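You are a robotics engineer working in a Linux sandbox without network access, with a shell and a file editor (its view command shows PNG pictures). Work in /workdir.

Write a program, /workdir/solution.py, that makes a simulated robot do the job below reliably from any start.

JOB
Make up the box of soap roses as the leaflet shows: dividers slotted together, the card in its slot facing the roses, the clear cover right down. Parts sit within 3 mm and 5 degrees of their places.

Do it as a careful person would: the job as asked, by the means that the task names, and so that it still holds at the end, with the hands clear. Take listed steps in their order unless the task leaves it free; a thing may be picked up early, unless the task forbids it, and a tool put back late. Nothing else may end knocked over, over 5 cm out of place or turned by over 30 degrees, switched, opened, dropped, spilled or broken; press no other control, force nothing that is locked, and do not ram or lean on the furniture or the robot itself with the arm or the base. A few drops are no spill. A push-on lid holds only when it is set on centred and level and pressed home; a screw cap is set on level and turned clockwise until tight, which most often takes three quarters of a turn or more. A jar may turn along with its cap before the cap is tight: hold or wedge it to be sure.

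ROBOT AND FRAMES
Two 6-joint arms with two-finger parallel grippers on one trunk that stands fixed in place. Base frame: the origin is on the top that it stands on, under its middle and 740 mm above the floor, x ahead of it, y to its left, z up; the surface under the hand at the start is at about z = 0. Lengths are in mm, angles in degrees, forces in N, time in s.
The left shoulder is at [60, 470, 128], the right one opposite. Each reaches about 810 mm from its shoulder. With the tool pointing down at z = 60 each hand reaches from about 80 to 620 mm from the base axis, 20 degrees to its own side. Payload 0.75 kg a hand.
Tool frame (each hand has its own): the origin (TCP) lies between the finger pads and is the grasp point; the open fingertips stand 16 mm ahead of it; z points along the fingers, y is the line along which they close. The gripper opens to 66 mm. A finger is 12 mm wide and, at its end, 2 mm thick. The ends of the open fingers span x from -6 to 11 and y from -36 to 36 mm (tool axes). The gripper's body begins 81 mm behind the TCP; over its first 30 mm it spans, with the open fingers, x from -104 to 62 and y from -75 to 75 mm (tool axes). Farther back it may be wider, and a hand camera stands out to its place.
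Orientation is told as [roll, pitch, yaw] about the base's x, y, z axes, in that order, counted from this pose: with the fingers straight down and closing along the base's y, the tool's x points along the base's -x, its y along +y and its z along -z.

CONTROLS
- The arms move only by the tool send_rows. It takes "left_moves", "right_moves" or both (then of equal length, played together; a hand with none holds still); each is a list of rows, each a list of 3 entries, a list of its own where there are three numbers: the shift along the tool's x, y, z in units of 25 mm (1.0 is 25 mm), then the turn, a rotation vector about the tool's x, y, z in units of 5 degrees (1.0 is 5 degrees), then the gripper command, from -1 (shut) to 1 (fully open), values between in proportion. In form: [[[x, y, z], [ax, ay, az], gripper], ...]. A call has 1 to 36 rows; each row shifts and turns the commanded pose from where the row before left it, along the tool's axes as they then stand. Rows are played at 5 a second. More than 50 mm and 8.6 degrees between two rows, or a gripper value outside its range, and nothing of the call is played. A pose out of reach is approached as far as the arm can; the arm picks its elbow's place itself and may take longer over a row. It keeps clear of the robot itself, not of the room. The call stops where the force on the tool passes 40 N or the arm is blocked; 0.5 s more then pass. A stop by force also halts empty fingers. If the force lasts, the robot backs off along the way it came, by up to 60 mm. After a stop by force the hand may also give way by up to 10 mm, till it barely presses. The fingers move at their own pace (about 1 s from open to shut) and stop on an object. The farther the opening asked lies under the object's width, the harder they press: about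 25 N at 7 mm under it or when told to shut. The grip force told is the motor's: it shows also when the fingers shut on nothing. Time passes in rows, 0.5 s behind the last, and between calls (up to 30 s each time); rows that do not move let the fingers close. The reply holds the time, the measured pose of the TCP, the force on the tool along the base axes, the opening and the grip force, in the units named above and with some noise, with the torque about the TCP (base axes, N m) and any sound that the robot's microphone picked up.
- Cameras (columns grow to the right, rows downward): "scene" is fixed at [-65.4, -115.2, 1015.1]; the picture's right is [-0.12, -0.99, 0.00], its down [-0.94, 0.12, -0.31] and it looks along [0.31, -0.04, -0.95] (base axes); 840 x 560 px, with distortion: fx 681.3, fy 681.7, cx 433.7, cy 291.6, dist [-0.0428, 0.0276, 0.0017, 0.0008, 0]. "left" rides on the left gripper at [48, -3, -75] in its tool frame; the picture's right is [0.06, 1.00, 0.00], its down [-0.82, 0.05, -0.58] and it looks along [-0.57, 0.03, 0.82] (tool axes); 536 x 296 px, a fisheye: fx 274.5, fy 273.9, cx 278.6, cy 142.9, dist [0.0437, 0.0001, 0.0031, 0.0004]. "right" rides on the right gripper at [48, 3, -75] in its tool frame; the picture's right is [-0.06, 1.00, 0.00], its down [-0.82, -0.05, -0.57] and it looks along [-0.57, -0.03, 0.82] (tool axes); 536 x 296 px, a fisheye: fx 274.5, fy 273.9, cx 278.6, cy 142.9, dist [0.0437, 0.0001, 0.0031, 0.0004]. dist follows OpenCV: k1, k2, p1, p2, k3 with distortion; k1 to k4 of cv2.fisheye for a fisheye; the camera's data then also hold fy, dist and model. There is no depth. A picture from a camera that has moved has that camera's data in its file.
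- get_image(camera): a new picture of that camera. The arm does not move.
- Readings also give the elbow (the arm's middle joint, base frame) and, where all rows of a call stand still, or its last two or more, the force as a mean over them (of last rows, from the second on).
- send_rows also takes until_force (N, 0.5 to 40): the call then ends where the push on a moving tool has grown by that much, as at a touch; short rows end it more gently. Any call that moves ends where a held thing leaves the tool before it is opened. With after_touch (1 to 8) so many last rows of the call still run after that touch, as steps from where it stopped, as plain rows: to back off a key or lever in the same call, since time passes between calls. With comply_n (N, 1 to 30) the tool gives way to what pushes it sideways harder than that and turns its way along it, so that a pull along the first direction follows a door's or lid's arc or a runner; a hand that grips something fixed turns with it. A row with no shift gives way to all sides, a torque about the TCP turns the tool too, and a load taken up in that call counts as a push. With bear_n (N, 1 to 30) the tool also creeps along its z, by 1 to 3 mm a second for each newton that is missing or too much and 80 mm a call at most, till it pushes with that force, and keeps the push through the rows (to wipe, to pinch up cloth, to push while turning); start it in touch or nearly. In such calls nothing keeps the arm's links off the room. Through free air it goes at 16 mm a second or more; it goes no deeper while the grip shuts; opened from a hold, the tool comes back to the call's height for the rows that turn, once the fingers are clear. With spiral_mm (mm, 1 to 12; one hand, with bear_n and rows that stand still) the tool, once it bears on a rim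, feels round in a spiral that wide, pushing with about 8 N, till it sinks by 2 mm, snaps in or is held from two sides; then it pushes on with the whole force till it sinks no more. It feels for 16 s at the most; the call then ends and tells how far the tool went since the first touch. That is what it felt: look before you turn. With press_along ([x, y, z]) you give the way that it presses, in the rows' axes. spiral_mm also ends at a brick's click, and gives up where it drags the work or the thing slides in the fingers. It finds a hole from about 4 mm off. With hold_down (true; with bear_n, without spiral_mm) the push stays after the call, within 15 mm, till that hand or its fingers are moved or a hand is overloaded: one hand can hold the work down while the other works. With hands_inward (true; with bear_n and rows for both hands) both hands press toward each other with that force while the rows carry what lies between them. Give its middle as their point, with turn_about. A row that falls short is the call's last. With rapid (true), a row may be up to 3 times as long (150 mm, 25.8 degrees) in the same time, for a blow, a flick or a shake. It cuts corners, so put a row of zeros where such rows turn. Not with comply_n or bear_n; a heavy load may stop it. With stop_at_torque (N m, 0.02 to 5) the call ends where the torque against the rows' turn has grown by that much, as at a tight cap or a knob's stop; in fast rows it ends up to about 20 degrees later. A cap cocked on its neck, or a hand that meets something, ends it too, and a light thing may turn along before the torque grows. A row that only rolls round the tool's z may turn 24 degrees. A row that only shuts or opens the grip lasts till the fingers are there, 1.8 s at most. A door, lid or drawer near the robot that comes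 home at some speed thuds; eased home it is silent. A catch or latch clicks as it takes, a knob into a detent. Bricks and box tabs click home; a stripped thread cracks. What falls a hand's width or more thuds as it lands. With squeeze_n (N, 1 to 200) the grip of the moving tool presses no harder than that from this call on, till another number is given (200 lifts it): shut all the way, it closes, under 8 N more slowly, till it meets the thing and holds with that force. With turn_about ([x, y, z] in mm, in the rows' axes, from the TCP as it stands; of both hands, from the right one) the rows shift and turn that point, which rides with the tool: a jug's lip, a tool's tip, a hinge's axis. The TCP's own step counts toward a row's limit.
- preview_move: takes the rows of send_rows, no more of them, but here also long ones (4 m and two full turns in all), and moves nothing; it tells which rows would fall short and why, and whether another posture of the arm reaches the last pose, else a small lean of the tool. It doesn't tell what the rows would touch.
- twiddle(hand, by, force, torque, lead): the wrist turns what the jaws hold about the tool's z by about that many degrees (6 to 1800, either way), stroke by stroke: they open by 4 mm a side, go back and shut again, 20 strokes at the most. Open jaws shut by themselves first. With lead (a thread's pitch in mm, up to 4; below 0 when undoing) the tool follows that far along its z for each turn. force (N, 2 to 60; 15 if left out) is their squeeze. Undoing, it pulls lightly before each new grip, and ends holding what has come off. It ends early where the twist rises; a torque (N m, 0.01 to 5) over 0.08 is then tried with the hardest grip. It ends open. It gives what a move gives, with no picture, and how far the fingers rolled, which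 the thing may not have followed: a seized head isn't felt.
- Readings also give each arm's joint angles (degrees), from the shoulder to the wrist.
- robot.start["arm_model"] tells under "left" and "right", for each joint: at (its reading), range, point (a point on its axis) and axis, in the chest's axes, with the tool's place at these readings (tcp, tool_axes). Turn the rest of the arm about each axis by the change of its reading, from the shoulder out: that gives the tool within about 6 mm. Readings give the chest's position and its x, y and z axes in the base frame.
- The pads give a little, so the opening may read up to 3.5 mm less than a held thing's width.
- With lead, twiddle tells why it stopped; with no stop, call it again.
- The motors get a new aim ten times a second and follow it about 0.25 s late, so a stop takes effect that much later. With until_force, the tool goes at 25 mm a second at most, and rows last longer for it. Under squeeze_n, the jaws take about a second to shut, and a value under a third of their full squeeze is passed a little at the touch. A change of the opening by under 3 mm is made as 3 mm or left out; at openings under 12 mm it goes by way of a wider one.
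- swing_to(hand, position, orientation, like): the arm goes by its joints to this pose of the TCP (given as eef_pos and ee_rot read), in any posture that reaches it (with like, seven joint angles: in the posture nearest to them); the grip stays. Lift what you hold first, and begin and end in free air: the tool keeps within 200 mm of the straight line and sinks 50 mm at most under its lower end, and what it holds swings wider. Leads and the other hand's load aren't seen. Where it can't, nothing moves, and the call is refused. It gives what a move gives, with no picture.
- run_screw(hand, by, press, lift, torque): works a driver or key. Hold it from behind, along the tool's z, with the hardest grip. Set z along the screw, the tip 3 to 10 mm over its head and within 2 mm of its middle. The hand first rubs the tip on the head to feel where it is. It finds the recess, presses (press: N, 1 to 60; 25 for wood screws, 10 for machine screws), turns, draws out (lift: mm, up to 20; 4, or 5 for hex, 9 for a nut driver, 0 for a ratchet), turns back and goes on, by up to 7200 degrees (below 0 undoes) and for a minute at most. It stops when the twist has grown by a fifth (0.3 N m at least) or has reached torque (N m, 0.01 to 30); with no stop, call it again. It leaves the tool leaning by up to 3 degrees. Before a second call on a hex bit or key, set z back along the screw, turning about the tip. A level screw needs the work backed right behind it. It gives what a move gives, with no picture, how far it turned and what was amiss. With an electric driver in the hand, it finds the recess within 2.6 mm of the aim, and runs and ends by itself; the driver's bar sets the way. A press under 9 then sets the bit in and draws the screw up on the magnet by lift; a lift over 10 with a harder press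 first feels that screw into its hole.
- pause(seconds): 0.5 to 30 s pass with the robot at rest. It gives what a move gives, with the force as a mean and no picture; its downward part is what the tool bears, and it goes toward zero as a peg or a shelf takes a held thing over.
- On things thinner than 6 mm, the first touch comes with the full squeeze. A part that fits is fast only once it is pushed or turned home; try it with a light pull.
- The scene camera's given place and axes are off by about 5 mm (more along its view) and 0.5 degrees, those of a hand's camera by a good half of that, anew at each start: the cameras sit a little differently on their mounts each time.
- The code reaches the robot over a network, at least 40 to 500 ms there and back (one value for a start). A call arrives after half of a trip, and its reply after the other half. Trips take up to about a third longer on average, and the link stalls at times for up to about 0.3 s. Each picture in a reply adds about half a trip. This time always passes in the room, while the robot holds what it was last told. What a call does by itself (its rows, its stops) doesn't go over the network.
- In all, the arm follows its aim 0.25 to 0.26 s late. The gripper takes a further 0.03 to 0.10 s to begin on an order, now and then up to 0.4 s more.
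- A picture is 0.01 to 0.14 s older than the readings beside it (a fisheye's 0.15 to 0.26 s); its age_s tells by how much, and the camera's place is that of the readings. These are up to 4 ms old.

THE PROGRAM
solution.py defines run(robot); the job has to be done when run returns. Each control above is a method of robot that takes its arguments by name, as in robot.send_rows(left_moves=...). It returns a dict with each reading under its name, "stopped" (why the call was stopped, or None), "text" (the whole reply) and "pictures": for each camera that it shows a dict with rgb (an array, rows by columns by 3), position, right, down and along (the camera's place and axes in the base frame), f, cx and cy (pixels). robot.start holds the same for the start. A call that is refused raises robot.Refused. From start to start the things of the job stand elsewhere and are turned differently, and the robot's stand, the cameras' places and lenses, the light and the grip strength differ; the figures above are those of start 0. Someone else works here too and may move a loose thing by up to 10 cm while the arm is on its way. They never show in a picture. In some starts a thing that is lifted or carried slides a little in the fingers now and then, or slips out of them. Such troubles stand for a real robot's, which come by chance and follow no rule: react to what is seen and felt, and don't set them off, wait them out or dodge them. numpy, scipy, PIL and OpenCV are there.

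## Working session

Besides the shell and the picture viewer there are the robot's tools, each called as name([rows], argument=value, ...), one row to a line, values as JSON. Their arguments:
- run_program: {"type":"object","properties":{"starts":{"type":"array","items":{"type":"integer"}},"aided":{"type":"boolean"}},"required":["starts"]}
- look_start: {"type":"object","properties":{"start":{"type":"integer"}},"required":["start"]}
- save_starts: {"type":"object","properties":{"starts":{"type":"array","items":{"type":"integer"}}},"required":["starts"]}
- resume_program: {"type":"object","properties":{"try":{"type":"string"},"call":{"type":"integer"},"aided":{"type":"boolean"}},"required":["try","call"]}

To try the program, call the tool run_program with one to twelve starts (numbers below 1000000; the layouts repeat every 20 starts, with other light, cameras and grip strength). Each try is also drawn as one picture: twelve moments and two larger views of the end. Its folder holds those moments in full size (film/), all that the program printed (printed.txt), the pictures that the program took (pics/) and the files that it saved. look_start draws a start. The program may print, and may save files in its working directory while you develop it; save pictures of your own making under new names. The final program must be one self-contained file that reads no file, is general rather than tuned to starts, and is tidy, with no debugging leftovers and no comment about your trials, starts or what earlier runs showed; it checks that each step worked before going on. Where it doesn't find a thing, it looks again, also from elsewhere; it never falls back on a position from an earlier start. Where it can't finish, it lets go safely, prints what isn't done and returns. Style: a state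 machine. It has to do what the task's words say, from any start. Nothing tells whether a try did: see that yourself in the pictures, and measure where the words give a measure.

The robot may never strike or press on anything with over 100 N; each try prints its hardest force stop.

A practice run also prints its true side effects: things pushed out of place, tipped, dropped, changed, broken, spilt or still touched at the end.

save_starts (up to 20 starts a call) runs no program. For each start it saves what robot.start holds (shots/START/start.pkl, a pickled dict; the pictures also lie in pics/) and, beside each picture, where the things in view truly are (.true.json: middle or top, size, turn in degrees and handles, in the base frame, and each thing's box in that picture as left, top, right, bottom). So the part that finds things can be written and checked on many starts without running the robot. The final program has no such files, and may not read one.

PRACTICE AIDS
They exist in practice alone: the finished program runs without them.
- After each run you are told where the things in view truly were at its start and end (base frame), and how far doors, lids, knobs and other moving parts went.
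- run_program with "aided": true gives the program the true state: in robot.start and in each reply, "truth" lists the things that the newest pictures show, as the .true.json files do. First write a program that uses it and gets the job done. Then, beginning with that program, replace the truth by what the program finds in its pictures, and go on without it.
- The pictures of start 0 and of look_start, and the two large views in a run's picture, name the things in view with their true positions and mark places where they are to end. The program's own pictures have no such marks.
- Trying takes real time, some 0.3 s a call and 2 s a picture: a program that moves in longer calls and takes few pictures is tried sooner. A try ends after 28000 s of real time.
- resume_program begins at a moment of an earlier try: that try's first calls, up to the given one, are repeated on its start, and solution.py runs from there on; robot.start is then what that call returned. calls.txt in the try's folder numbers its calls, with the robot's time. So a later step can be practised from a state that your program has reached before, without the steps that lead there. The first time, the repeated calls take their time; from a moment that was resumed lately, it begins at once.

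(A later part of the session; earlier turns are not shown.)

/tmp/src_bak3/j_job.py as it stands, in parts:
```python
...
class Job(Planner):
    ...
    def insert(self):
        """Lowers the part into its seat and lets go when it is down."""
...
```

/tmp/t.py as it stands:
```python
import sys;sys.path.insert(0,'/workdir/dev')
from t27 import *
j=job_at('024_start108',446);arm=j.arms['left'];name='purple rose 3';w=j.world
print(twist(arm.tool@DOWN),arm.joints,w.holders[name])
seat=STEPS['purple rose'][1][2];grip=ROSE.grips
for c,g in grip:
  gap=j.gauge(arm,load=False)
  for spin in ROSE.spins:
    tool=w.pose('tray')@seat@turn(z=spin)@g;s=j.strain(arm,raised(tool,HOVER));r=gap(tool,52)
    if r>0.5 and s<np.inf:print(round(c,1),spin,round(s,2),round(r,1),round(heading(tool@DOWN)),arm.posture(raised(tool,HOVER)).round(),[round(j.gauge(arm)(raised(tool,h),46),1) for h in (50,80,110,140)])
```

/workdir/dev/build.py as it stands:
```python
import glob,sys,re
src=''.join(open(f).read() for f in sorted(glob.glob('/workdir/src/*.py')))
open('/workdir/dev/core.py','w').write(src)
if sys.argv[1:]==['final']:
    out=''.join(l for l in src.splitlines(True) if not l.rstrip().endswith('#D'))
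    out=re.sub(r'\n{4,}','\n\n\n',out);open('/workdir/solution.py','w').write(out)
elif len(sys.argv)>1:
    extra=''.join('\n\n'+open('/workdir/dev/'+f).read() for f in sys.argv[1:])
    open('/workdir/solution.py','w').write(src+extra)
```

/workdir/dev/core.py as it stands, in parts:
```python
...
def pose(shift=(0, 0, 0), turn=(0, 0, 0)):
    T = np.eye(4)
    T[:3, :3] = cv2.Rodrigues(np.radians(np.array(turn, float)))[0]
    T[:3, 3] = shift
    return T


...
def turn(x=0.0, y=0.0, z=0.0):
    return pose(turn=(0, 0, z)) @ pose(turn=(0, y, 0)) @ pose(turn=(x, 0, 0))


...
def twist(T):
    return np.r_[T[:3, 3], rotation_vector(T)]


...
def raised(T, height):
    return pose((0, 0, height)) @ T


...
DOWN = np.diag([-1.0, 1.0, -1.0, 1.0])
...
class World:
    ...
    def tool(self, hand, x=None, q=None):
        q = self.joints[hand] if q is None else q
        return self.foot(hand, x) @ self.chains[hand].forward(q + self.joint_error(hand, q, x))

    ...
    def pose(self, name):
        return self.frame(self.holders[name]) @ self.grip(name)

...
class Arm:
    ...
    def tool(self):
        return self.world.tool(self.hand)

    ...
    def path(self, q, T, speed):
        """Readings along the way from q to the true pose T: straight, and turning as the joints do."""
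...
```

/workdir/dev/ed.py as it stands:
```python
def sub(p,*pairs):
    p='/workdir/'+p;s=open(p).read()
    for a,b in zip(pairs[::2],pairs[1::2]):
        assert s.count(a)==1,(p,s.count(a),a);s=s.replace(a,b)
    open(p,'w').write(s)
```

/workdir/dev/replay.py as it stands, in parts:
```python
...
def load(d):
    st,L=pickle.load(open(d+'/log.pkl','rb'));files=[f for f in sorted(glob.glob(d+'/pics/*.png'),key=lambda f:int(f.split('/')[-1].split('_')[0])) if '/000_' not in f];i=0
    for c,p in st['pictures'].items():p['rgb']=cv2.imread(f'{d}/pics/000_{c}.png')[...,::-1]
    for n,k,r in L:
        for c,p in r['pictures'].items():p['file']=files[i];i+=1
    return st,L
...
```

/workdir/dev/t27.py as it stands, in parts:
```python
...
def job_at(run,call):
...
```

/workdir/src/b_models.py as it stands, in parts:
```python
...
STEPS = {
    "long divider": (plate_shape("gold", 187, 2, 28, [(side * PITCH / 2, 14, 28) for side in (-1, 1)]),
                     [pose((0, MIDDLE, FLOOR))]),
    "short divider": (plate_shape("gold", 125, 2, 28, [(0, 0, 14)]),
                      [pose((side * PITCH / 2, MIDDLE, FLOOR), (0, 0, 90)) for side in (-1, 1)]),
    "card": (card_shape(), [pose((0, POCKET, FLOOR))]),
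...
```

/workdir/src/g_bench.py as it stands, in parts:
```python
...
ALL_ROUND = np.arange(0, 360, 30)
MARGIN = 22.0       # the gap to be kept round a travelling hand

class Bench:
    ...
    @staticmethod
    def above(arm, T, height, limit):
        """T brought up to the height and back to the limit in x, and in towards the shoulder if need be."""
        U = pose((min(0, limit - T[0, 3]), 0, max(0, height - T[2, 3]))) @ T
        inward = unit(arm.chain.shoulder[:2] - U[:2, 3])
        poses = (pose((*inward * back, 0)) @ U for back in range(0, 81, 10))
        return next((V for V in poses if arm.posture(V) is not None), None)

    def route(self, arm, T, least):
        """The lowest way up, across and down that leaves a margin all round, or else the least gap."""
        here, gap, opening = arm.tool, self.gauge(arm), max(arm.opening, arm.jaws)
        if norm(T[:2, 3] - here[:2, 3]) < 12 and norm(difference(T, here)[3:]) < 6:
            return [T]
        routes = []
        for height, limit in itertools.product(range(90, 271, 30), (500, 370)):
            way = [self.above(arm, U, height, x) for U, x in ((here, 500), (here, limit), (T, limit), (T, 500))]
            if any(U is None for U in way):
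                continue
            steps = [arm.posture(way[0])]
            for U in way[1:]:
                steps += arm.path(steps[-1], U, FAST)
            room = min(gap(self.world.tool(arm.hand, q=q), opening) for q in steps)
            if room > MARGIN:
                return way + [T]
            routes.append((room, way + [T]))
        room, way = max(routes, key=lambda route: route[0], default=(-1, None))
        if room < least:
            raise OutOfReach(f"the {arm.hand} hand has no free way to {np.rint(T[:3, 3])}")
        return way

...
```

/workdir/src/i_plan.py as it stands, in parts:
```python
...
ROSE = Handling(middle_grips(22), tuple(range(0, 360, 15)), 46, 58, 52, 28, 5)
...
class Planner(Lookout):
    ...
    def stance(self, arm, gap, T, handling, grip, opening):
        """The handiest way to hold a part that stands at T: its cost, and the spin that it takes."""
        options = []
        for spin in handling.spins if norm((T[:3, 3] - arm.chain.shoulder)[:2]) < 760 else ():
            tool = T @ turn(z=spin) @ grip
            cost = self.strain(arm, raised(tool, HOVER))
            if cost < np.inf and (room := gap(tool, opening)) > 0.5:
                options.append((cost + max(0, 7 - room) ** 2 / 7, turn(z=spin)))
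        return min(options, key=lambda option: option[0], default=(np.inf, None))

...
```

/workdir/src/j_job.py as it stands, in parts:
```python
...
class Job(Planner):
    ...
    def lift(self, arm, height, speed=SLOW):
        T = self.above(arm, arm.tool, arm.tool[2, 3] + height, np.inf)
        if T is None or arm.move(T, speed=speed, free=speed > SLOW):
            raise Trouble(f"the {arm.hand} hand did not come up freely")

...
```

```bash
cd /workdir && cat dev/t27.py && export OMP_NUM_THREADS=1 OPENBLAS_NUM_THREADS=1 && python dev/build.py && python /tmp/t.py; grep -n '' runs/024_start108/debug.txt | tail -120 | cut -c1-200
```

```text
import sys;sys.path.insert(0,'/workdir/dev')
from show import *
import pickle,time
def job_at(run,call):
    d='/workdir/runs/'+run;st,L=load(d);S=[s for s in pickle.load(open(d+'/snaps.pkl','rb')) if s[1]<=call]
    class R:Refused=KeyError
    r=R();r.start={**st,'pictures':{h:{**st['pictures'][h],'rgb':np.full((296,536,3),100,np.uint8)} for h in HANDS}};j=Job(r);j.world.adopt(world_of(st,S[-1][2]));j.unknown=19
    w0=world_of(st,next(s[2] for s in S if s[4]=='long divider'));T=w0.pose('long divider');T=pose(T[:3,3],(0,0,heading(T)));j.board=T@turn(z=180*(T[0,1]<0))
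    for h,a in j.arms.items():
        a.opening=a.jaws=next(r[h+'_gripper_width'] for n,k,r in L[:call][::-1] if h+'_gripper_width' in r)
        def move(*poses,a=a,**k):a.world.joints[a.hand]=a.posture(poses[-1])
        a.move=move
    return j
if __name__=='__main__':
  for call,name in ((158,'long divider'),(588,'cover'),(153,'card')):
    j=job_at('018_start2' if name=='card' else '018_start14',call);w=j.world;watcher=j.arms['left'];T=w.pose('tray')@STEPS[name][1][0];point=apply(T,middle(name)+(0,0,15));way=point-watcher.chain.shoulder
    yaws=np.degrees(np.arctan2(way[1],way[0]))+np.arange(-70,71,10);print(twist(T),twist(j.board),twist(j.arms['right'].tool@DOWN))
    for least in (30,15):
        try:
            t=time.time();j.aim_camera(watcher,point,300,60,yaws[np.abs(wrap(yaws-heading(T),180))>least],15);print(least,twist(watcher.tool@DOWN),time.time()-t);break
        except OutOfReach as e:print(least,e)
[ 152.23  -26.89   80.71  -12.94   -6.3  -124.62] [ 77.91  28.39  78.81   6.11  63.78 -52.6 ] left
0.0 30 0.0 0.9 -140 [ 81.  33.  68.  -4.  78. -60.] [np.float64(5.4), np.float64(5.4), np.float64(5.4), np.float64(5.4)]
0.0 45 0.0 3.3 -125 [ 81.  33.  67.  -4.  78. -45.] [np.float64(25.5), np.float64(26.8), np.float64(26.8), np.float64(26.8)]
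0.0 60 0.0 1.3 -110 [ 81.  33.  67.  -4.  78. -30.] [np.float64(25.6), np.float64(40.2), np.float64(40.2), np.float64(40.2)]
0.0 120 0.0 1.0 -50 [81. 33. 67. -4. 78. 29.] [np.float64(24.2), np.float64(24.2), np.float64(24.2), np.float64(24.2)]
0.0 135 0.0 3.2 -35 [81. 33. 68. -4. 78. 44.] [np.float64(25.5), np.float64(43.2), np.float64(43.2), np.float64(43.2)]
0.0 150 0.0 0.9 -20 [81. 33. 68. -4. 78. 59.] [np.float64(25.4), np.float64(49.6), np.float64(53.7), np.float64(53.7)]
0.0 210 0.0 1.3 40 [ 81.  32.  69.  -4.  78. 119.] [np.float64(20.1), np.float64(20.1), np.float64(20.1), np.float64(20.1)]
0.0 225 0.0 3.5 55 [ 81.  32.  69.  -4.  78. 134.] [np.float64(25.8), np.float64(26.9), np.float64(26.9), np.float64(26.9)]
0.0 240 0.12 0.9 70 [ 81.  32.  69.  -4.  77. 149.] [np.float64(25.8), np.float64(40.5), np.float64(40.5), np.float64(40.5)]
0.0 330 0.0 1.3 160 [  81.   32.   69.   -4.   78. -120.] [np.float64(8.5), np.float64(8.5), np.float64(8.5), np.float64(8.5)]
0.6 30 0.0 1.5 -140 [ 77.  28.  76.   8.  69. -68.] [np.float64(6.0), np.float64(6.0), np.float64(6.0), np.float64(6.0)]
0.6 45 0.0 2.6 -125 [ 78.  26.  79.   6.  65. -52.] [np.float64(25.6), np.float64(26.8), np.float64(26.8), np.float64(26.8)]
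0.6 60 0.0 0.7 -110 [ 79.  25.  81.   3.  62. -36.] [np.float64(25.3), np.float64(40.0), np.float64(40.0), np.float64(40.0)]
0.6 105 0.0 0.6 -65 [82. 24. 82. -7. 60. 17.] [np.float64(16.8), np.float64(16.8), np.float64(16.8), np.float64(16.8)]
0.6 135 0.0 4.4 -35 [ 85.  26.  79. -13.  65.  51.] [np.float64(15.0), np.float64(15.0), np.float64(15.0), np.float64(15.0)]
0.6 150 0.0 1.5 -20 [ 85.  28.  76. -15.  69.  67.] [np.float64(25.3), np.float64(34.0), np.float64(34.0), np.float64(34.0)]
0.6 225 0.0 2.5 55 [ 84.  40.  56. -12.  92. 138.] [np.float64(25.3), np.float64(27.3), np.float64(27.3), np.float64(27.3)]
0.6 240 0.32 1.5 70 [ 83.  41.  53.  -9.  95. 151.] [np.float64(25.0), np.float64(40.4), np.float64(40.4), np.float64(40.4)]
0.6 255 2.97 0.6 85 [ 82.  43.  51.  -7.  97. 165.] [np.float64(25.2), np.float64(42.8), np.float64(42.8), np.float64(42.8)]
0.6 300 0.44 0.8 130 [  79.   41.   53.    2.   95. -153.] [np.float64(1.9), np.float64(1.9), np.float64(1.9), np.float64(1.9)]
0.6 315 0.0 2.5 145 [  78.   40.   56.    4.   92. -139.] [np.float64(17.8), np.float64(17.8), np.float64(17.8), np.float64(17.8)]
2.2 30 0.0 1.0 -140 [ 72.  26.  83.  21.  63. -79.] [np.float64(19.8), np.float64(19.8), np.float64(19.8), np.float64(19.8)]
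2.2 45 0.0 1.1 -125 [ 73.  22.  88.  19.  55. -64.] [np.float64(25.4), np.float64(26.9), np.float64(26.9), np.float64(26.9)]
2.2 150 0.0 1.0 -20 [ 90.  26.  83. -28.  63.  78.] [np.float64(13.5), np.float64(13.5), np.float64(13.5), np.float64(13.5)]
2.2 225 1.34 0.7 55 [ 87.  50.  39. -19. 108. 138.] [np.float64(25.0), np.float64(27.2), np.float64(27.2), np.float64(27.2)]
2.2 240 4.15 1.0 70 [ 85.  56.  27. -15. 116. 150.] [np.float64(25.1), np.float64(40.1), np.float64(40.1), np.float64(40.1)]
2.2 315 1.37 0.7 145 [  75.   50.   39.   12.  108. -139.] [np.float64(25.0), np.float64(42.8), np.float64(42.8), np.float64(42.8)]
351:[364] confirm pink rose 1 True 50/50 24/24 26/26
352:[364] sight pink rose 1 [63.2 29.9 31. ] 0.0 r0.0 p0.0 true [63.9 28.3 31. ] -36 t0 tray [ 221.8  -46.5 -170.1]
353:[364] misfit pink rose 1 0.91
354:[364] == choose
355:[364] plan 1.04 purple rose 2 [-63. -35.] left [ 0.  0. 22.  0.  0.  0.] True
356:[364] == pick
357:[366] confirm purple rose 2 True 60/60 30/30 30/30
358:[368] confirm purple rose 2 True 57/60 26/29 31/31
359:[368] before grip purple rose 2 [ -99.3 -282.5   20.1] -10.1 r-0.1 p-0.0 true [ -99.5 -282.    20. ] 49 t0 tray [ 221.8  -46.4 -170. ]
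360:[371] down 9 [ 0.2 -0.6  2. ]
361:[372] down 0 [ 0.4 -1.3 -0.6]
362:[372] at grip [ 0.39 -1.34 -0.65 -0.01  0.11 -0.09]
363:[373] shut 44.9 [-0.53 -0.53 -1.82  0.1   0.2  -0.08]
364:[375] confirm purple rose 2 True 36/36 20/20 16/16
365:[375] lifted purple rose 2 [ -98.  -282.    45.8] -10.2 r0.2 p0.0 true [ -98.1 -280.2   45. ] 49 t0 tray [ 221.8  -46.4 -170. ]
366:[375] == carry
367:[377] confirm tray True 75/84 18/22 57/62
368:[377] confirm purple rose 2 True 43/44 27/27 16/17
369:[377] sight purple rose 2 [-59.8 -34.3  77.2] 44.7 r-0.1 p-0.3 true [-60.6 -33.   77. ] -76 t1 tray [ 221.5  -46.1 -169.9]
370:[377] == line_up
371:[380] confirm tray True 70/86 17/22 53/64
372:[380] confirm purple rose 2 True 44/44 27/27 17/17
373:[380] sight purple rose 2 [-62.9 -35.7  67.6] 44.8 r0.5 p0.0 true [-63.9 -34.4  68. ] -76 t1 tray [ 221.6  -46.1 -169.9]
374:[381] down 31 [ 2.3 -0.5  0.9]
375:[387] == set_in
376:[388] down 22 [1.3 0.8 1.5]
377:[389] down 13 [ 0.4 -0.1  1.7]
378:[390] down 5 [ 0.2 -0.6  1.7]
379:[395] down 0 [-0.7  0.5 -0.7]
380:[395] release purple rose 2 [-62.5 -35.6  30.3] 45.0 r0.1 p0.1 true [-63.1 -35.6  31. ] -76 t0 tray [ 221.6  -46.1 -169.9]
381:[398] == check
382:[400] confirm tray True 96/112 29/36 66/77
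383:[400] confirm purple rose 2 True 60/60 30/30 30/30
384:[400] sight purple rose 2 [-62.8 -36.5  31. ] 0.0 r0.0 p0.0 true [-63.1 -35.6  30. ] -76 t0 tray [ 221.7  -46.  -169.9]
385:[400] misfit purple rose 2 1.49
386:[400] == choose
387:[400] plan 1.54 purple rose 3 [ 63. -35.] left [  0.   0.  22.   0. -12.   0.] True
388:[400] == pick
389:[402] confirm purple rose 3 True 59/60 30/30 29/30
390:[404] confirm purple rose 3 True 54/54 22/22 32/32
391:[404] before grip purple rose 3 [-167.3 -269.6   20.1] -14.8 r-0.1 p-0.0 true [-166.3 -269.2   20. ] -31 t0 tray [ 221.8  -45.8 -169.9]
392:[406] down 9 [ 0.7  0.5 -0.4]
393:[407] down 0 [-0.3  0.4  0. ]
394:[407] at grip [-0.26  0.43  0.   -0.19  0.02  0.08]
395:[408] shut 43.7 [-0.85  0.96 -1.65  0.03  0.29  0.03]
396:[410] confirm purple rose 3 True 43/43 25/25 18/18
397:[410] lifted purple rose 3 [-166.7 -269.7   46. ] -14.9 r-0.1 p0.3 true [-165.5 -270.4   45. ] -30 t0 tray [ 221.8  -45.8 -169.9]
398:[410] == carry
399:[412] confirm tray True 113/124 30/38 83/87
400:[412] confirm purple rose 3 True 43/43 25/25 18/18
401:[412] sight purple rose 3 [ 61.9 -36.9  77. ] -45.0 r0.7 p0.7 true [ 61.5 -37.2  77. ] -61 t1 tray [ 221.7  -46.  -169.8]
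402:[412] == line_up
403:[417] confirm tray True 93/106 30/38 63/68
404:[417] confirm purple rose 3 True 43/43 25/25 18/18
405:[417] sight purple rose 3 [ 64.2 -34.1  69.6] -45.1 r-0.3 p-0.1 true [ 64.  -34.6  69. ] -61 t1 tray [ 221.7  -46.1 -169.8]
406:[418] down 31 [1.  1.3 1.7]
407:[420] == set_in
408:[421] down 22 [-0.5 -1.4  3. ]
409:[422] down 13 [-0.8 -0.3  0.3]
410:[423] down 5 [-1.   0.1  0.7]
411:[428] down 0 [ 1.4 -2.9  2.7]
412:[429] down -2.5 [ 1.2 -2.4  1.9]
413:[429] release purple rose 3 [ 62.3 -32.4  30.4] -45.2 r-0.3 p-0.5 true [ 62.3 -32.3  31. ] -61 t1 tray [ 221.7  -46.1 -169.8]
414:[432] == check
415:[434] confirm tray True 151/172 33/43 118/128
416:[434] confirm purple rose 3 True 60/60 30/30 30/30
417:[434] sight purple rose 3 [ 62.7 -32.2  31. ] 0.0 r0.0 p0.0 true [ 62.3 -32.3  30. ] -61 t0 tray [ 222.   -46.2 -169.8]
418:[434] misfit purple rose 3 2.84
419:[434] plan 4.62 purple rose 3 [ 63. -35.] left [  0.   0.  22.   0. -12.   0.] True
420:[434] == choose
421:[434] plan 4.62 purple rose 3 [ 63. -35.] left [  0.   0.  22.   0. -12.   0.] True
422:[434] == pick
423:[436] confirm tray True 224/273 59/75 166/198
424:[436] confirm purple rose 3 True 60/60 30/30 30/30
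425:[438] confirm purple rose 3 True 49/51 24/26 25/25
426:[438] before grip purple rose 3 [ 63.3 -32.1  31. ] -0.0 r-0.0 p0.0 true [ 62.3 -32.3  30. ] -61 t0 tray [ 222.4  -46.2 -169.8]
427:[442] down 9 [1.2 1.2 1.3]
428:[443] down 0 [ 1.  -0.2  1. ]
429:[443] at grip [ 0.98 -0.23  1.01 -0.06  0.05  0.11]
430:[444] shut 43.7 [-0.37 -0.13 -0.82  0.2  -0.14  0.01]
431:[446] confirm purple rose 3 True 45/45 26/26 19/19
432:[446] lifted purple rose 3 [ 65.9 -31.3  54.2] 44.6 r-0.2 p0.0 true [ 63.3 -32.5  54. ] -61 t0 tray [ 222.4  -46.2 -169.8]
433:[446] == carry
434:[446] !! the left hand has no free way to [154. -23. 108.]
435:[446] == recover
436:[447] == get_ready
437:[447] == search
438:[447] == carry
439:[447] !! the left hand has no free way to [154. -23. 108.]
440:[447] == recover
441:[448] == get_ready
442:[448] == search
443:[448] == carry
444:[448] !! the left hand has no free way to [154. -23. 108.]
445:[448] == recover
446:[449] == get_ready
447:[449] == search
448:[449] == carry
449:[449] !! the left hand has no free way to [154. -23. 108.]
450:[449] == recover
451:[449] == get_ready
452:[449] == search
453:[449] == carry
454:[449] !! the left hand has no free way to [154. -23. 108.]
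455:[449] == recover
456:[449] == get_ready
457:[449] == search
458:[449] == carry
459:[449] !! the left hand has no free way to [154. -23. 108.]
460:[449] == recover
461:[449] == get_ready
462:[449] == search
463:[449] == carry
464:[449] !! the left hand has no free way to [154. -23. 108.]
465:[449] == recover
466:[449] == finish
467:[452] down 12 [ 0.6 -2.6  1.3]
468:[453] down 4 [ 0.9 -2.5  2.5]
469:[454] down -2 [ 0.6 -2.2  3.4]
470:[458] real 1311.77 cpu 79.03
```

```bash
cd /workdir && export OMP_NUM_THREADS=1 OPENBLAS_NUM_THREADS=1 && cp -r src /tmp/src_bak8 && cat dev/ed.py && python - <<'E'
import sys;sys.path.insert(0,'dev')
from ed import sub
sub('src/g_bench.py','''    def above(arm, T, height, limit):
        """T brought up to the height and back to the limit in x, and in towards the shoulder if need be."""
        U = pose((min(0, limit - T[0, 3]), 0, max(0, height - T[2, 3]))) @ T''','''    def above(arm, T, height, lane=(0, np.inf)):
        """T brought up to the height and into a range of x, and in towards the shoulder if need be."""
        U = pose((np.clip(T[0, 3], *lane) - T[0, 3], 0, max(0, height - T[2, 3]))) @ T''')
sub('src/g_bench.py','''        for height, limit in itertools.product(range(90, 271, 30), (500, 370)):
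            way = [self.above(arm, U, height, x) for U, x in ((here, 500), (here, limit), (T, limit), (T, 500))]
''','''        for height, lane in itertools.product(range(90, 271, 30), LANES):
            stops = ((here, LANES[0]), (here, lane), (T, lane), (T, LANES[0]))
            way = [self.above(arm, U, height, limits) for U, limits in stops]
''')
sub('src/g_bench.py','''MARGIN = 22.0 ''','''LANES = ((0, 500), (0, 370), (230, 370))    # ranges of x to travel in: free, off the leaflet, off the trunk too
MARGIN = 22.0 ''')
sub('src/j_job.py','''arm.tool[2, 3] + height, np.inf)''','''arm.tool[2, 3] + height)''')
sub('src/i_plan.py','''                options.append((cost + max(0, 7 - room) ** 2 / 7, turn(z=spin)))''','''                options.append((cost + max(0, 7 - room) ** 2 / 7 + self.unrest * self.dice.random(), turn(z=spin)))''')
E
python dev/build.py && cat > /tmp/t.py <<'E'
import sys;sys.path.insert(0,'/workdir/dev')
from t27 import *
j=job_at('024_start108',446);arm=j.arms['left'];name='purple rose 3';w=j.world
seat=STEPS['purple rose'][1][2];g=ROSE.grips[1][1]
for spin in (45,135,225,315):
    T=raised(w.pose('tray')@seat@turn(z=spin)@g,50)
    t=time.time()
    try: way=j.route(arm,T,5);print(spin,[twist(U@DOWN).round() for U in way],time.time()-t)
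    except OutOfReach as e:print(spin,e)
E
python /tmp/t.py; grep -n "hand_points" -A22 src/b_models.py | head -80
```

```text
def sub(p,*pairs):
    p='/workdir/'+p;s=open(p).read()
    for a,b in zip(pairs[::2],pairs[1::2]):
        assert s.count(a)==1,(p,s.count(a),a);s=s.replace(a,b)
    open(p,'w').write(s)
45 [array([ 155.,  -22.,  108.,  -13.,   -7., -124.])] 0.0008177757263183594
135 [array([ 152.,  -27.,  240.,  -13.,   -6., -125.]), array([ 230.,  -27.,  240.,  -13.,   -6., -125.]), array([230., -23., 240.,  -4., -12., -35.]), array([154., -23., 240.,  -4., -12., -35.]), array([154., -23., 108.,  -4., -12., -35.])] 1.4586033821105957
225 [array([ 152.,  -27.,  150.,  -13.,   -6., -125.]), array([ 230.,  -27.,  150.,  -13.,   -6., -125.]), array([230., -24., 150.,   6., -11.,  55.]), array([154., -24., 150.,   6., -11.,  55.]), array([154., -24., 108.,   6., -11.,  55.])] 1.0371339321136475
315 [array([ 152.,  -27.,  180.,  -13.,   -6., -125.]), array([ 230.,  -27.,  180.,  -13.,   -6., -125.]), array([227., -14., 180.,  15.,  -5., 145.]), array([155., -23., 180.,  15.,  -5., 145.]), array([155., -23., 108.,  15.,  -5., 145.])] 1.5795831680297852
227:def hand_points(opening):
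228-    finger = FINGER_SKIN + (0, opening / 2, 0)
229-    return np.vstack([finger, finger * (1, -1, 1), BODY_SKIN])
230-
231-
232-def hand_shape():
233-    """Boxes round a nearly shut hand, as it hides things from the other hand's camera."""
234-    s = Shape("other")
235-    s.box((-7, -8, 4), (11, 8, 18))
236-    s.box((-13, -15, -12), (15, 15, 4))
237-    s.box((-30, -30, -81), (28, 30, -12))
238-    s.box((-104, -75, -200), (62, 75, -75))
239-    return s
240-
241-
242-HAND_SHAPE = hand_shape()
243-
244-
245-def finger_edges(opening):
246-    """Points on the fingers' straight outline edges, their tangents, and the way into the finger."""
247-    lines = (((5.6, 0.1, 16), (-0.4, 0.1, 16), 5, (0, 1, 0)),
248-             ((-4.3, 0.63, 10.7), (-25.2, 6.4, -47.3), 24, (0, 1, 0)),
249-             ((8.2, 2.85, 13.2), (15.2, 17.6, -21.3), 16, (-1, 0, 0)))
```

```bash
cd /workdir && grep -n '' runs/024_start108/debug.txt | sed -n '125,260p' | grep -v 'confirm' | cut -c1-170; cat runs/024_start108/printed.txt | tail; ls runs/024_start108
```

```text
127:[138] sight short divider 2 [33.  -4.1 68.6] 89.4 r1.2 p1.4 true [32.8 -4.2 69. ] 89 t1 tray [ 222.2  -42.4 -171. ]
128:[138] == line_up
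131:[141] sight short divider 2 [31.2 -2.8 60.1] 89.9 r0.3 p-0.1 true [30.9 -2.9 60. ] -90 t1 tray [ 222.2  -42.4 -171.1]
132:[142] down 31 [-0.6  1.  -0.7]
133:[147] == slide_in
134:[148] down 26.0 [ 0.6 -1.6  2.6]
135:[149] down 20.6 [ 0.3 -1.4  3.5]
136:[150] down 15.2 [ 0.2 -0.8  3.7]
139:[151] sight short divider 2 [31.2 -2.2 45. ] 89.7 r0.2 p-2.1 true [30.9 -2.9 45. ] -90 t2 tray [ 222.2  -43.  -170.8]
140:[151] slip [-0.42  2.45]
141:[151] !! the short divider 2 has caught on an edge
142:[151] == recover
143:[152] == get_ready
144:[152] == search
145:[152] == carry
148:[159] sight short divider 2 [31.8 -1.9 75. ] 89.8 r-0.3 p-0.1 true [31.9 -3.  75. ] -90 t1 tray [ 222.1  -43.3 -170.7]
149:[159] == line_up
152:[163] sight short divider 2 [31.5 -2.6 60.3] -90.0 r-0.0 p-0.1 true [30.9 -2.9 60. ] -90 t1 tray [ 222.1  -43.4 -170.7]
153:[164] down 31 [-0.9  0.7 -1.5]
154:[165] == slide_in
155:[166] down 26.0 [-0.  -1.2  0.6]
156:[167] down 20.6 [ 0.8 -1.4  3.1]
157:[168] down 15.2 [ 1.  -0.1  2.4]
160:[169] sight short divider 2 [30.9 -2.7 43.5] 89.9 r-0.0 p-3.1 true [30.9 -2.9 43. ] -90 t3 tray [ 222.6  -43.7 -170.5]
161:[169] slip [-1.83  4.35]
162:[169] !! the short divider 2 has caught on an edge
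163:[169] == recover
164:[170] == get_ready
165:[170] == search
166:[170] == carry
169:[177] sight short divider 2 [31.5 -2.8 75.6] 89.8 r0.2 p-0.0 true [31.1 -1.9 76. ] -90 t1 tray [ 222.1  -44.1 -170.5]
170:[177] == line_up
173:[180] sight short divider 2 [31.4 -1.6 61.8] 89.8 r0.2 p-0.6 true [31.2 -0.9 62. ] -90 t1 tray [ 222.1  -44.3 -170.5]
174:[181] down 31 [-0.2  1.5 -2.2]
175:[186] == slide_in
176:[187] down 26.0 [ 1.9 -1.   1.3]
177:[188] down 20.6 [ 1.2 -0.1 -0.7]
178:[189] down 15.2 [ 1.  -1.4  2.7]
181:[190] sight short divider 2 [30.4 -2.8 44.1] 89.9 r-0.1 p-2.9 true [30.1 -2.3 44. ] -90 t3 tray [ 222.1  -45.7 -170.1]
182:[190] slip [-1.27  4.01]
183:[190] !! the short divider 2 has caught on an edge
184:[190] == recover
185:[191] == get_ready
186:[191] == search
187:[191] == carry
190:[198] sight short divider 2 [33.1 -2.7 74.2] 89.5 r-0.0 p-0.2 true [33.  -2.8 74. ] 89 t1 tray [ 222.   -46.3 -170.2]
191:[198] == line_up
194:[202] sight short divider 2 [31.8 -1.6 61.8] -89.7 r-0.3 p0.3 true [31.2 -1.4 61. ] -90 t1 tray [ 221.8  -46.4 -170.2]
195:[203] down 31 [ 0.1 -1.6  3.3]
196:[204] == slide_in
197:[205] down 26.0 [0.3 0.3 0.6]
198:[206] down 20.6 [ 0.2  0.8 -0.2]
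199:[207] down 15.2 [ 0.1  0.9 -0.3]
202:[208] sight short divider 2 [31.1 -3.5 39.5] -89.6 r-0.0 p-1.3 true [31.  -2.4 39. ] -90 t1 tray [ 221.6  -46.5 -170.5]
203:[208] slip [-1.21  1.7 ]
204:[209] down 9.8 [ 0.6 -0.6  1.5]
205:[210] down 4.4 [-0.1  0.4 -1.3]
206:[211] down -1 [-0.1  0.6  0.3]
209:[213] sight short divider 2 [31.2 -3.5 24.9] 89.8 r0.4 p0.3 true [30.9 -3.4 24. ] 89 t1 tray [ 221.3  -46.9 -170.3]
210:[216] == check
213:[219] sight short divider 2 [31.6 -3.2 24.9] 89.7 r1.1 p-0.1 true [31.9 -3.6 24. ] 89 t0 tray [ 221.2  -47.3 -170.2]
214:[219] misfit short divider 2 0.58
215:[219] == choose
216:[219] plan 0.0 card [ 0. 64.] right [ 0.  0. 43.  0.  0.  0.] True
217:[219] == pick
220:[225] before grip card [-129.7  237.9   29. ] 80.0 r3.3 p-0.1 true [-130.6  238.3   29. ] 79 t4 tray [ 222.1  -47.1 -170.2]
221:[228] down 9 [0.8 0.6 1. ]
222:[229] down 0 [-0.4  1.5  0.4]
223:[230] at grip [-0.95  1.1  -1.38 -0.03 -0.1   0.5 ]
224:[231] shut 0.4 [-0.55  0.51 -1.68 -0.03 -0.09  0.5 ]
226:[233] lifted card [-132.4  238.5   51.6] 80.4 r-0.0 p0.0 true [-132.4  239.6   52. ] 80 t0 tray [ 222.1  -47.2 -170.2]
227:[233] == carry
230:[238] sight card [-3.6 62.1 83.3] -0.1 r-0.2 p1.1 true [-4.2 62.7 83. ] -1 t1 tray [ 221.2  -47.2 -170.4]
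231:[238] == line_up
234:[241] sight card [ 0.7 64.7 73.2] 0.1 r0.1 p0.2 true [ 0.3 64.9 73. ] 0 t0 tray [ 221.1  -47.3 -170.4]
235:[242] down 28.5 [-0.4 -1.5 -0.2]
236:[245] == slide_in
237:[246] down 23.5 [ 1.1 -0.4  1.8]
238:[247] down 18.6 [-0.7  0.1  2.6]
239:[248] down 13.7 [-0.7  0.3  3.3]
242:[249] sight card [ 0.6 63.2 56.6] 0.1 r-0.4 p0.2 true [ 0.3 64.9 55. ] -1 t0 tray [ 221.   -47.3 -170.4]
243:[249] slip [ 0.05 -0.03]
244:[250] down 8.8 [-0.4 -0.2  2.4]
245:[251] down 3.9 [0.5 0.4 1.7]
246:[252] down 0 [0.8 0.2 1.9]
249:[254] sight card [-1.1 64.8 41. ] -0.3 r-0.1 p-0.2 true [-1.7 65.3 41. ] -1 t0 tray [ 220.9  -47.1 -170.4]
250:[257] == check
253:[260] sight card [-1.1 64.4 39.6] 0.5 r-1.2 p0.0 true [-1.7 65.3 39. ] -1 t0 tray [ 221.1  -47.4 -170.4]
256:[264] misfit card 2.42
257:[264] == choose
258:[264] plan 1.86 pink rose 3 [  0. -35.] left [ 0.  0. 22.  0.  0.  0.] True
259:[264] == pick
Not done: purple rose 1, purple rose 3, cover (the left hand has no free way to [154. -23. 108.]).
calls.txt
debug.txt
film
film.png
log.pkl
pics
printed.txt
snaps.pkl
solution.py
```

```bash
cd /workdir && grep -H '!!' runs/02[0-4]_*/debug.txt runs/019_*/debug.txt runs/018_*/debug.txt | sed 's/runs\///; s/\/debug.txt//' | grep -v 'no free way' | cut -c1-150
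```

```text
020_start20:[365] !! the purple rose 3 is not where it should be
020_start23:[275] !! the pink rose 2 is not where it should be
020_start28:[96] !! the short divider 1 has caught on an edge
020_start30:[327] !! the purple rose 3 is not where it should be
020_start32:[52] !! the long divider has caught on an edge
020_start33:[111] !! the short divider 2 is not where it should be
020_start36:[128] !! the short divider 1 has caught on an edge
020_start36:[400] !! the tray is not where it should be
020_start36:[428] !! the cover is not where it should be
020_start36:[445] !! the cover is not where it should be
020_start36:[460] !! the cover is not where it should be
020_start41:[480] !! the cover is not where it should be
020_start54:[457] !! the right hand is held up on its way down
020_start54:[471] !! the right hand is held up on its way down
020_start54:[485] !! the right hand is held up on its way down
020_start54:[505] !! the cover has caught on an edge
020_start54:[519] !! the cover has caught on an edge
020_start54:[540] !! the cover has caught on an edge
020_start54:[556] !! the cover has caught on an edge
021_start54:[197] !! the right hand is held up on its way down
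021_start54:[210] !! the right hand is held up on its way down
021_start54:[226] !! the right hand is held up on its way down
021_start54:[239] !! the right hand is held up on its way down
021_start54:[550] !! the right arm stopped on its way: stopped in row 6 (right hand): the held thing left the tool; the commanded pose is now the meas
021_start66:[120] !! the short divider 2 is not where it should be
021_start66:[209] !! the card is not where it should be
021_start66:[217] !! the card is not where it should be
021_start66:[241] !! the card is not where it should be
021_start66:[247] !! the card is not where it should be
021_start66:[253] !! the card is not where it should be
021_start66:[259] !! the card is not where it should be
021_start66:[265] !! the card is not where it should be
021_start69:[174] !! the right hand is held up on its way down
021_start74:[117] !! the short divider 1 is not where it should be
021_start75:[450] !! the cover is not where it should be
021_start75:[470] !! the cover is not where it should be
021_start75:[490] !! the cover is not where it should be
021_start76:[206] !! the pink rose 2 is not where it should be
021_start76:[444] !! the tray is not where it should be
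021_start78:[172] !! the right hand is held up on its way down
021_start78:[187] !! the card has caught on an edge
021_start78:[281] !! the pink rose 1 is not where it should be
021_start78:[545] !! the cover has caught on an edge
021_start79:[397] !! the purple rose 1 is not where it should be
022_start64:[460] !! the cover has caught on an edge
022_start78:[455] !! the purple rose 2 is not where it should be
022_start83:[190] !! the card has caught on an edge
023_start100:[110] !! the right hand is held up on its way down
023_start100:[116] !! the tray is not where it should be
023_start104:[420] !! the purple rose 1 is not where it should be
023_start94:[46] !! not found: card
023_start94:[80] !! not found: card
023_start94:[113] !! not found: card
023_start98:[420] !! the purple rose 2 is not where it should be
023_start99:[184] !! the card is not where it should be
024_start102:[315] !! the purple rose 3 is not where it should be
024_start102:[471] !! the right arm stopped on its way: stopped in row 4 (right hand): the held thing left the tool; the commanded pose is now the mea
024_start103:[63] !! the long divider has caught on an edge
024_start108:[151] !! the short divider 2 has caught on an edge
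024_start108:[169] !! the short divider 2 has caught on an edge
024_start108:[190] !! the short divider 2 has caught on an edge
024_start114:[460] !! the right arm stopped on its way: stopped in row 5 (right hand): the held thing left the tool; the commanded pose is now the mea
019_start19:[151] !! the short divider 2 is not where it should be
019_start34:[355] !! the pink rose 1 is not where it should be
018_start1:[194] !! the pink rose 1 is not where it should be
018_start1:[468] !! the cover is not where it should be
018_start11:[247] !! the pink rose 3 is not where it should be
018_start12:[136] !! the short divider 1 has caught on an edge
018_start13:[288] !! the purple rose 3 is not where it should be
018_start14:[37] !! not found: card
018_start14:[68] !! not found: card
018_start14:[97] !! not found: card
018_start14:[124] !! not found: card
018_start14:[158] !! the long divider is not where it should be
018_start14:[162] !! the long divider is not where it should be
018_start14:[178] !! the long divider has caught on an edge
018_start14:[588] !! the cover is not where it should be
018_start14:[591] !! the cover is not where it should be
018_start14:[619] !! the cover is not where it should be
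018_start14:[629] !! the cover is not where it should be
018_start14:[637] !! the cover is not where it should be
018_start14:[647] !! the tray is not where it should be
018_start14:[675] !! the tray is not where it should be
018_start17:[39] !! not found: card
018_start6:[324] !! the purple rose 3 is not where it should be
018_start7:[37] !! not found: card
018_start7:[64] !! not found: card
```

```bash
cd /workdir && for r in 024_start102:471 024_start114:460 021_start54:550; do run=${r%:*}; c=${r#*:}; echo == $run; grep -n "before grip cover\|at grip\|shut\|lifted cover" runs/$run/debug.txt | awk -F'[][]' -v c=$c '$2>c-14 && $2<c+25' | cut -c1-170; python - <<E
import sys;sys.path.insert(0,'/workdir/dev')
from show import *
st,L=load('/workdir/runs/$run')
for i in range($c-6,$c+1):
    n,k,r=L[i]
    print(i+1,n,len(k.get('right_moves',[])),r.get('clock'),r.get('right_eef_pos'),r.get('right_gripper_width'),r.get('right_grip_force'),r.get('stopped'), [ (t.get('name'),t.get('middle') or t.get('top')) for t in r.get('truth',[]) if 'cover' in t.get('name','')])
E
done; grep -n "def cover_shape" -A25 src/b_models.py
```

```text
== 024_start102
496:[463] before grip cover [276.6 113.1  45.2] 50.1 r-0.0 p-0.5 true [275.8 113.1  43. ] 50 t0 tray [ 260.2 -132.5 -103.2]
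499:[467] at grip [ 0.2  -0.3  -0.18 -0.17 -0.07 -0.29]
500:[468] shut 13.5 [ 0.07 -0.92 -0.86 -0.12 -0.16 -0.2 ]
502:[470] lifted cover [279.  110.5  67.9] 49.9 r0.2 p-0.3 true [277.5 110.4  66. ] 50 t0 tray [ 260.2 -132.5 -103.2]
518:[480] before grip cover [279.2 108.   44.9] 49.9 r0.2 p-0.6 true [278.  108.5  43. ] 50 t0 tray [ 260.  -132.5 -103.2]
521:[485] at grip [-0.5   0.71 -1.03  0.11  0.4  -0.09]
522:[486] shut 13.5 [-0.56  0.52 -1.1   0.25  0.38 -0.29]
524:[488] lifted cover [280.6 106.4  69.1] 49.5 r0.5 p-0.2 true [278.5 106.5  67. ] 49 t0 tray [ 260.  -132.5 -103.2]
466 send_rows 6 955.0 [298.1, -433.2, 105.9] 40.8 0.0 None [('clear cover', None)]
467 send_rows 5 956.7 [298.4, -433.7, 97.5] 40.8 0.0 None [('clear cover', None)]
468 send_rows 2 958.3 [298.2, -434.3, 96.8] 13.5 22.8 None [('clear cover', None)]
469 send_rows 12 961.4 [296.1, -435.9, 119.0] 13.5 22.9 None [('clear cover', None)]
470 get_image 0 None None None None None [('clear cover', None)]
471 send_rows 34 964.7 [293.7, -440.2, 202.7] 0.0 13.5 stopped in row 4 (right hand): the held thing left the tool; the commanded pose is now the measured one [('clear cover', None)]
472 send_rows 16 969.5 [298.0, -475.1, 240.5] 66.0 0.1 None [('clear cover', None)]
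== 024_start114
461:[452] before grip cover [ -58.1 -204.    43.3] -26.8 r-0.2 p0.2 true [ -57.9 -202.5   43. ] -27 t0 tray [ 286.4 -200.6   27.7]
464:[456] at grip [-0.36 -0.07  0.67 -0.12  0.16  0.19]
465:[457] shut 13.5 [-0.39 -0.23  0.15  0.08  0.17  0.3 ]
467:[459] lifted cover [ -58.5 -204.9   71.1] -26.9 r-0.1 p-0.5 true [ -58.3 -203.4   71. ] -27 t1 tray [ 286.4 -200.6   27.7]
482:[468] before grip cover [ -61.7 -202.4   44.6] -22.7 r-0.2 p0.5 true [ -60.6 -203.4   43. ] -22 t0 tray [ 286.4 -200.7   27.9]
485:[471] at grip [-1.03 -0.28 -0.2   0.06 -0.06  0.16]
486:[472] shut 13.5 [-1.11 -0.73 -0.68 -0.14 -0.07  0.17]
488:[474] lifted cover [ -62.1 -203.9   70.2] -22.7 r-0.2 p0.1 true [ -61.  -204.3   70. ] -23 t0 tray [ 286.4 -200.7   27.9]
455 send_rows 6 1020.4 [332.3, -404.8, 107.1] 40.8 0.1 None [('clear cover', None)]
456 send_rows 5 1022.2 [332.2, -405.0, 98.6] 40.8 0.0 None [('clear cover', None)]
457 send_rows 2 1023.9 [332.2, -405.2, 98.1] 13.5 25.7 None [('clear cover', None)]
458 send_rows 12 1027.2 [331.3, -405.6, 125.8] 13.5 25.8 None [('clear cover', None)]
459 get_image 0 None None None None None [('clear cover', None)]
460 send_rows 16 1030.4 [328.4, -400.5, 214.1] 0.0 16.5 stopped in row 5 (right hand): the held thing left the tool; the commanded pose is now the measured one [('clear cover', None)]
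461 send_rows 14 1035.0 [296.3, -385.6, 239.8] 66.0 0.1 None [('clear cover', None)]
== 021_start54
584:[543] before grip cover [ -59.3 -196.2   43.6] -27.5 r-0.0 p1.8 true [ -58.2 -196.7   43. ] -27 t0 tray [ 289.8 -205.8   28.1]
587:[546] at grip [0.53 1.3  0.13 0.28 0.09 0.39]
588:[547] shut 13.5 [ 0.83  1.2  -0.06  0.28  0.09  0.49]
590:[549] lifted cover [ -59.3 -194.5   67.8] -27.4 r0.2 p1.8 true [ -58.6 -195.4   68. ] -27 t0 tray [ 289.8 -205.8   28.1]
604:[559] before grip cover [ -56.2 -192.1   42.9] -27.5 r-0.3 p0.3 true [ -56.2 -191.    43. ] -28 t0 tray [ 289.6 -205.4   28. ]
607:[563] at grip [ 0.25 -0.15 -0.72 -0.14  0.02  0.24]
608:[564] shut 13.5 [ 0.24 -0.14 -1.11 -0.14  0.02  0.25]
610:[566] lifted cover [ -57.3 -191.4   66.6] -27.5 r-0.1 p0.5 true [ -57.1 -190.5   67. ] -27 t0 tray [ 289.6 -205.4   28. ]
545 send_rows 7 1198.7 [334.8, -403.5, 107.9] 40.8 0.1 None [('clear cover', None)]
546 send_rows 6 1200.7 [335.0, -402.3, 98.8] 40.8 0.2 None [('clear cover', None)]
547 send_rows 2 1202.3 [335.3, -402.4, 98.6] 13.5 32.8 None [('clear cover', None)]
548 send_rows 12 1205.5 [334.3, -402.1, 123.1] 13.5 32.8 None [('clear cover', None)]
549 get_image 0 None None None None None [('clear cover', None)]
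550 send_rows 15 1208.9 [327.0, -373.7, 213.9] 0.0 20.5 stopped in row 6 (right hand): the held thing left the tool; the commanded pose is now the measured one [('clear cover', None)]
551 send_rows 8 1212.7 [288.2, -378.4, 241.6] 65.6 0.0 None [('clear cover', None)]
168:def cover_shape():
169-    """The clear cover shows by its ribbon, which runs over the top and down both ends, and by its gilt rim."""
170-    s = Shape("red")
171-    x, y, top, band, s.length = 100.15, 5.9, COVER_TOP, (-0.4, 4.4), 200
172-    s.box((-100, -72, 0), (100, 72, top), "clear")
173-    s.box((-x, -y, top - 0.2), (x, y, top))
174-    s.box((-37, -17, top), (37, 17, 87), "other")
175-    for z in band:
176-        s.ring(100.1, -72.1, 72.1, z, 7.0, "gold")
177-    for end in (-1, 1):
178-        s.box((end * 100.1, -72.1, band[0]), (end * 100, 72.1, band[1]), "gold")
179-        s.box((-100.1, end * 72.1, band[0]), (100.1, end * 72, band[1]), "gold")
180-        s.box((end * x, -y, 0), (end * (x - 0.2), y, top))
181-        s.edge((end * x, 2 - y, top), (end * x, y - 2, top), 1.5)
182-        for side in (-y, y):
183-            s.edge((end * 39, side, top), (end * (x - 2), side, top), 2.5)
184-            s.edge((end * x, side, 4), (end * x, side, top - 2), 3.0)
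185-    return s
186-
187-
188-def cells(*places):
189-    return [pose((column * PITCH, MIDDLE + row * 32, FLOOR)) for column, row in places]
190-
191-
192-# The leaflet's steps: each kind of part, its shape, and its seats in the tray's frame.
193-STEPS = {
```

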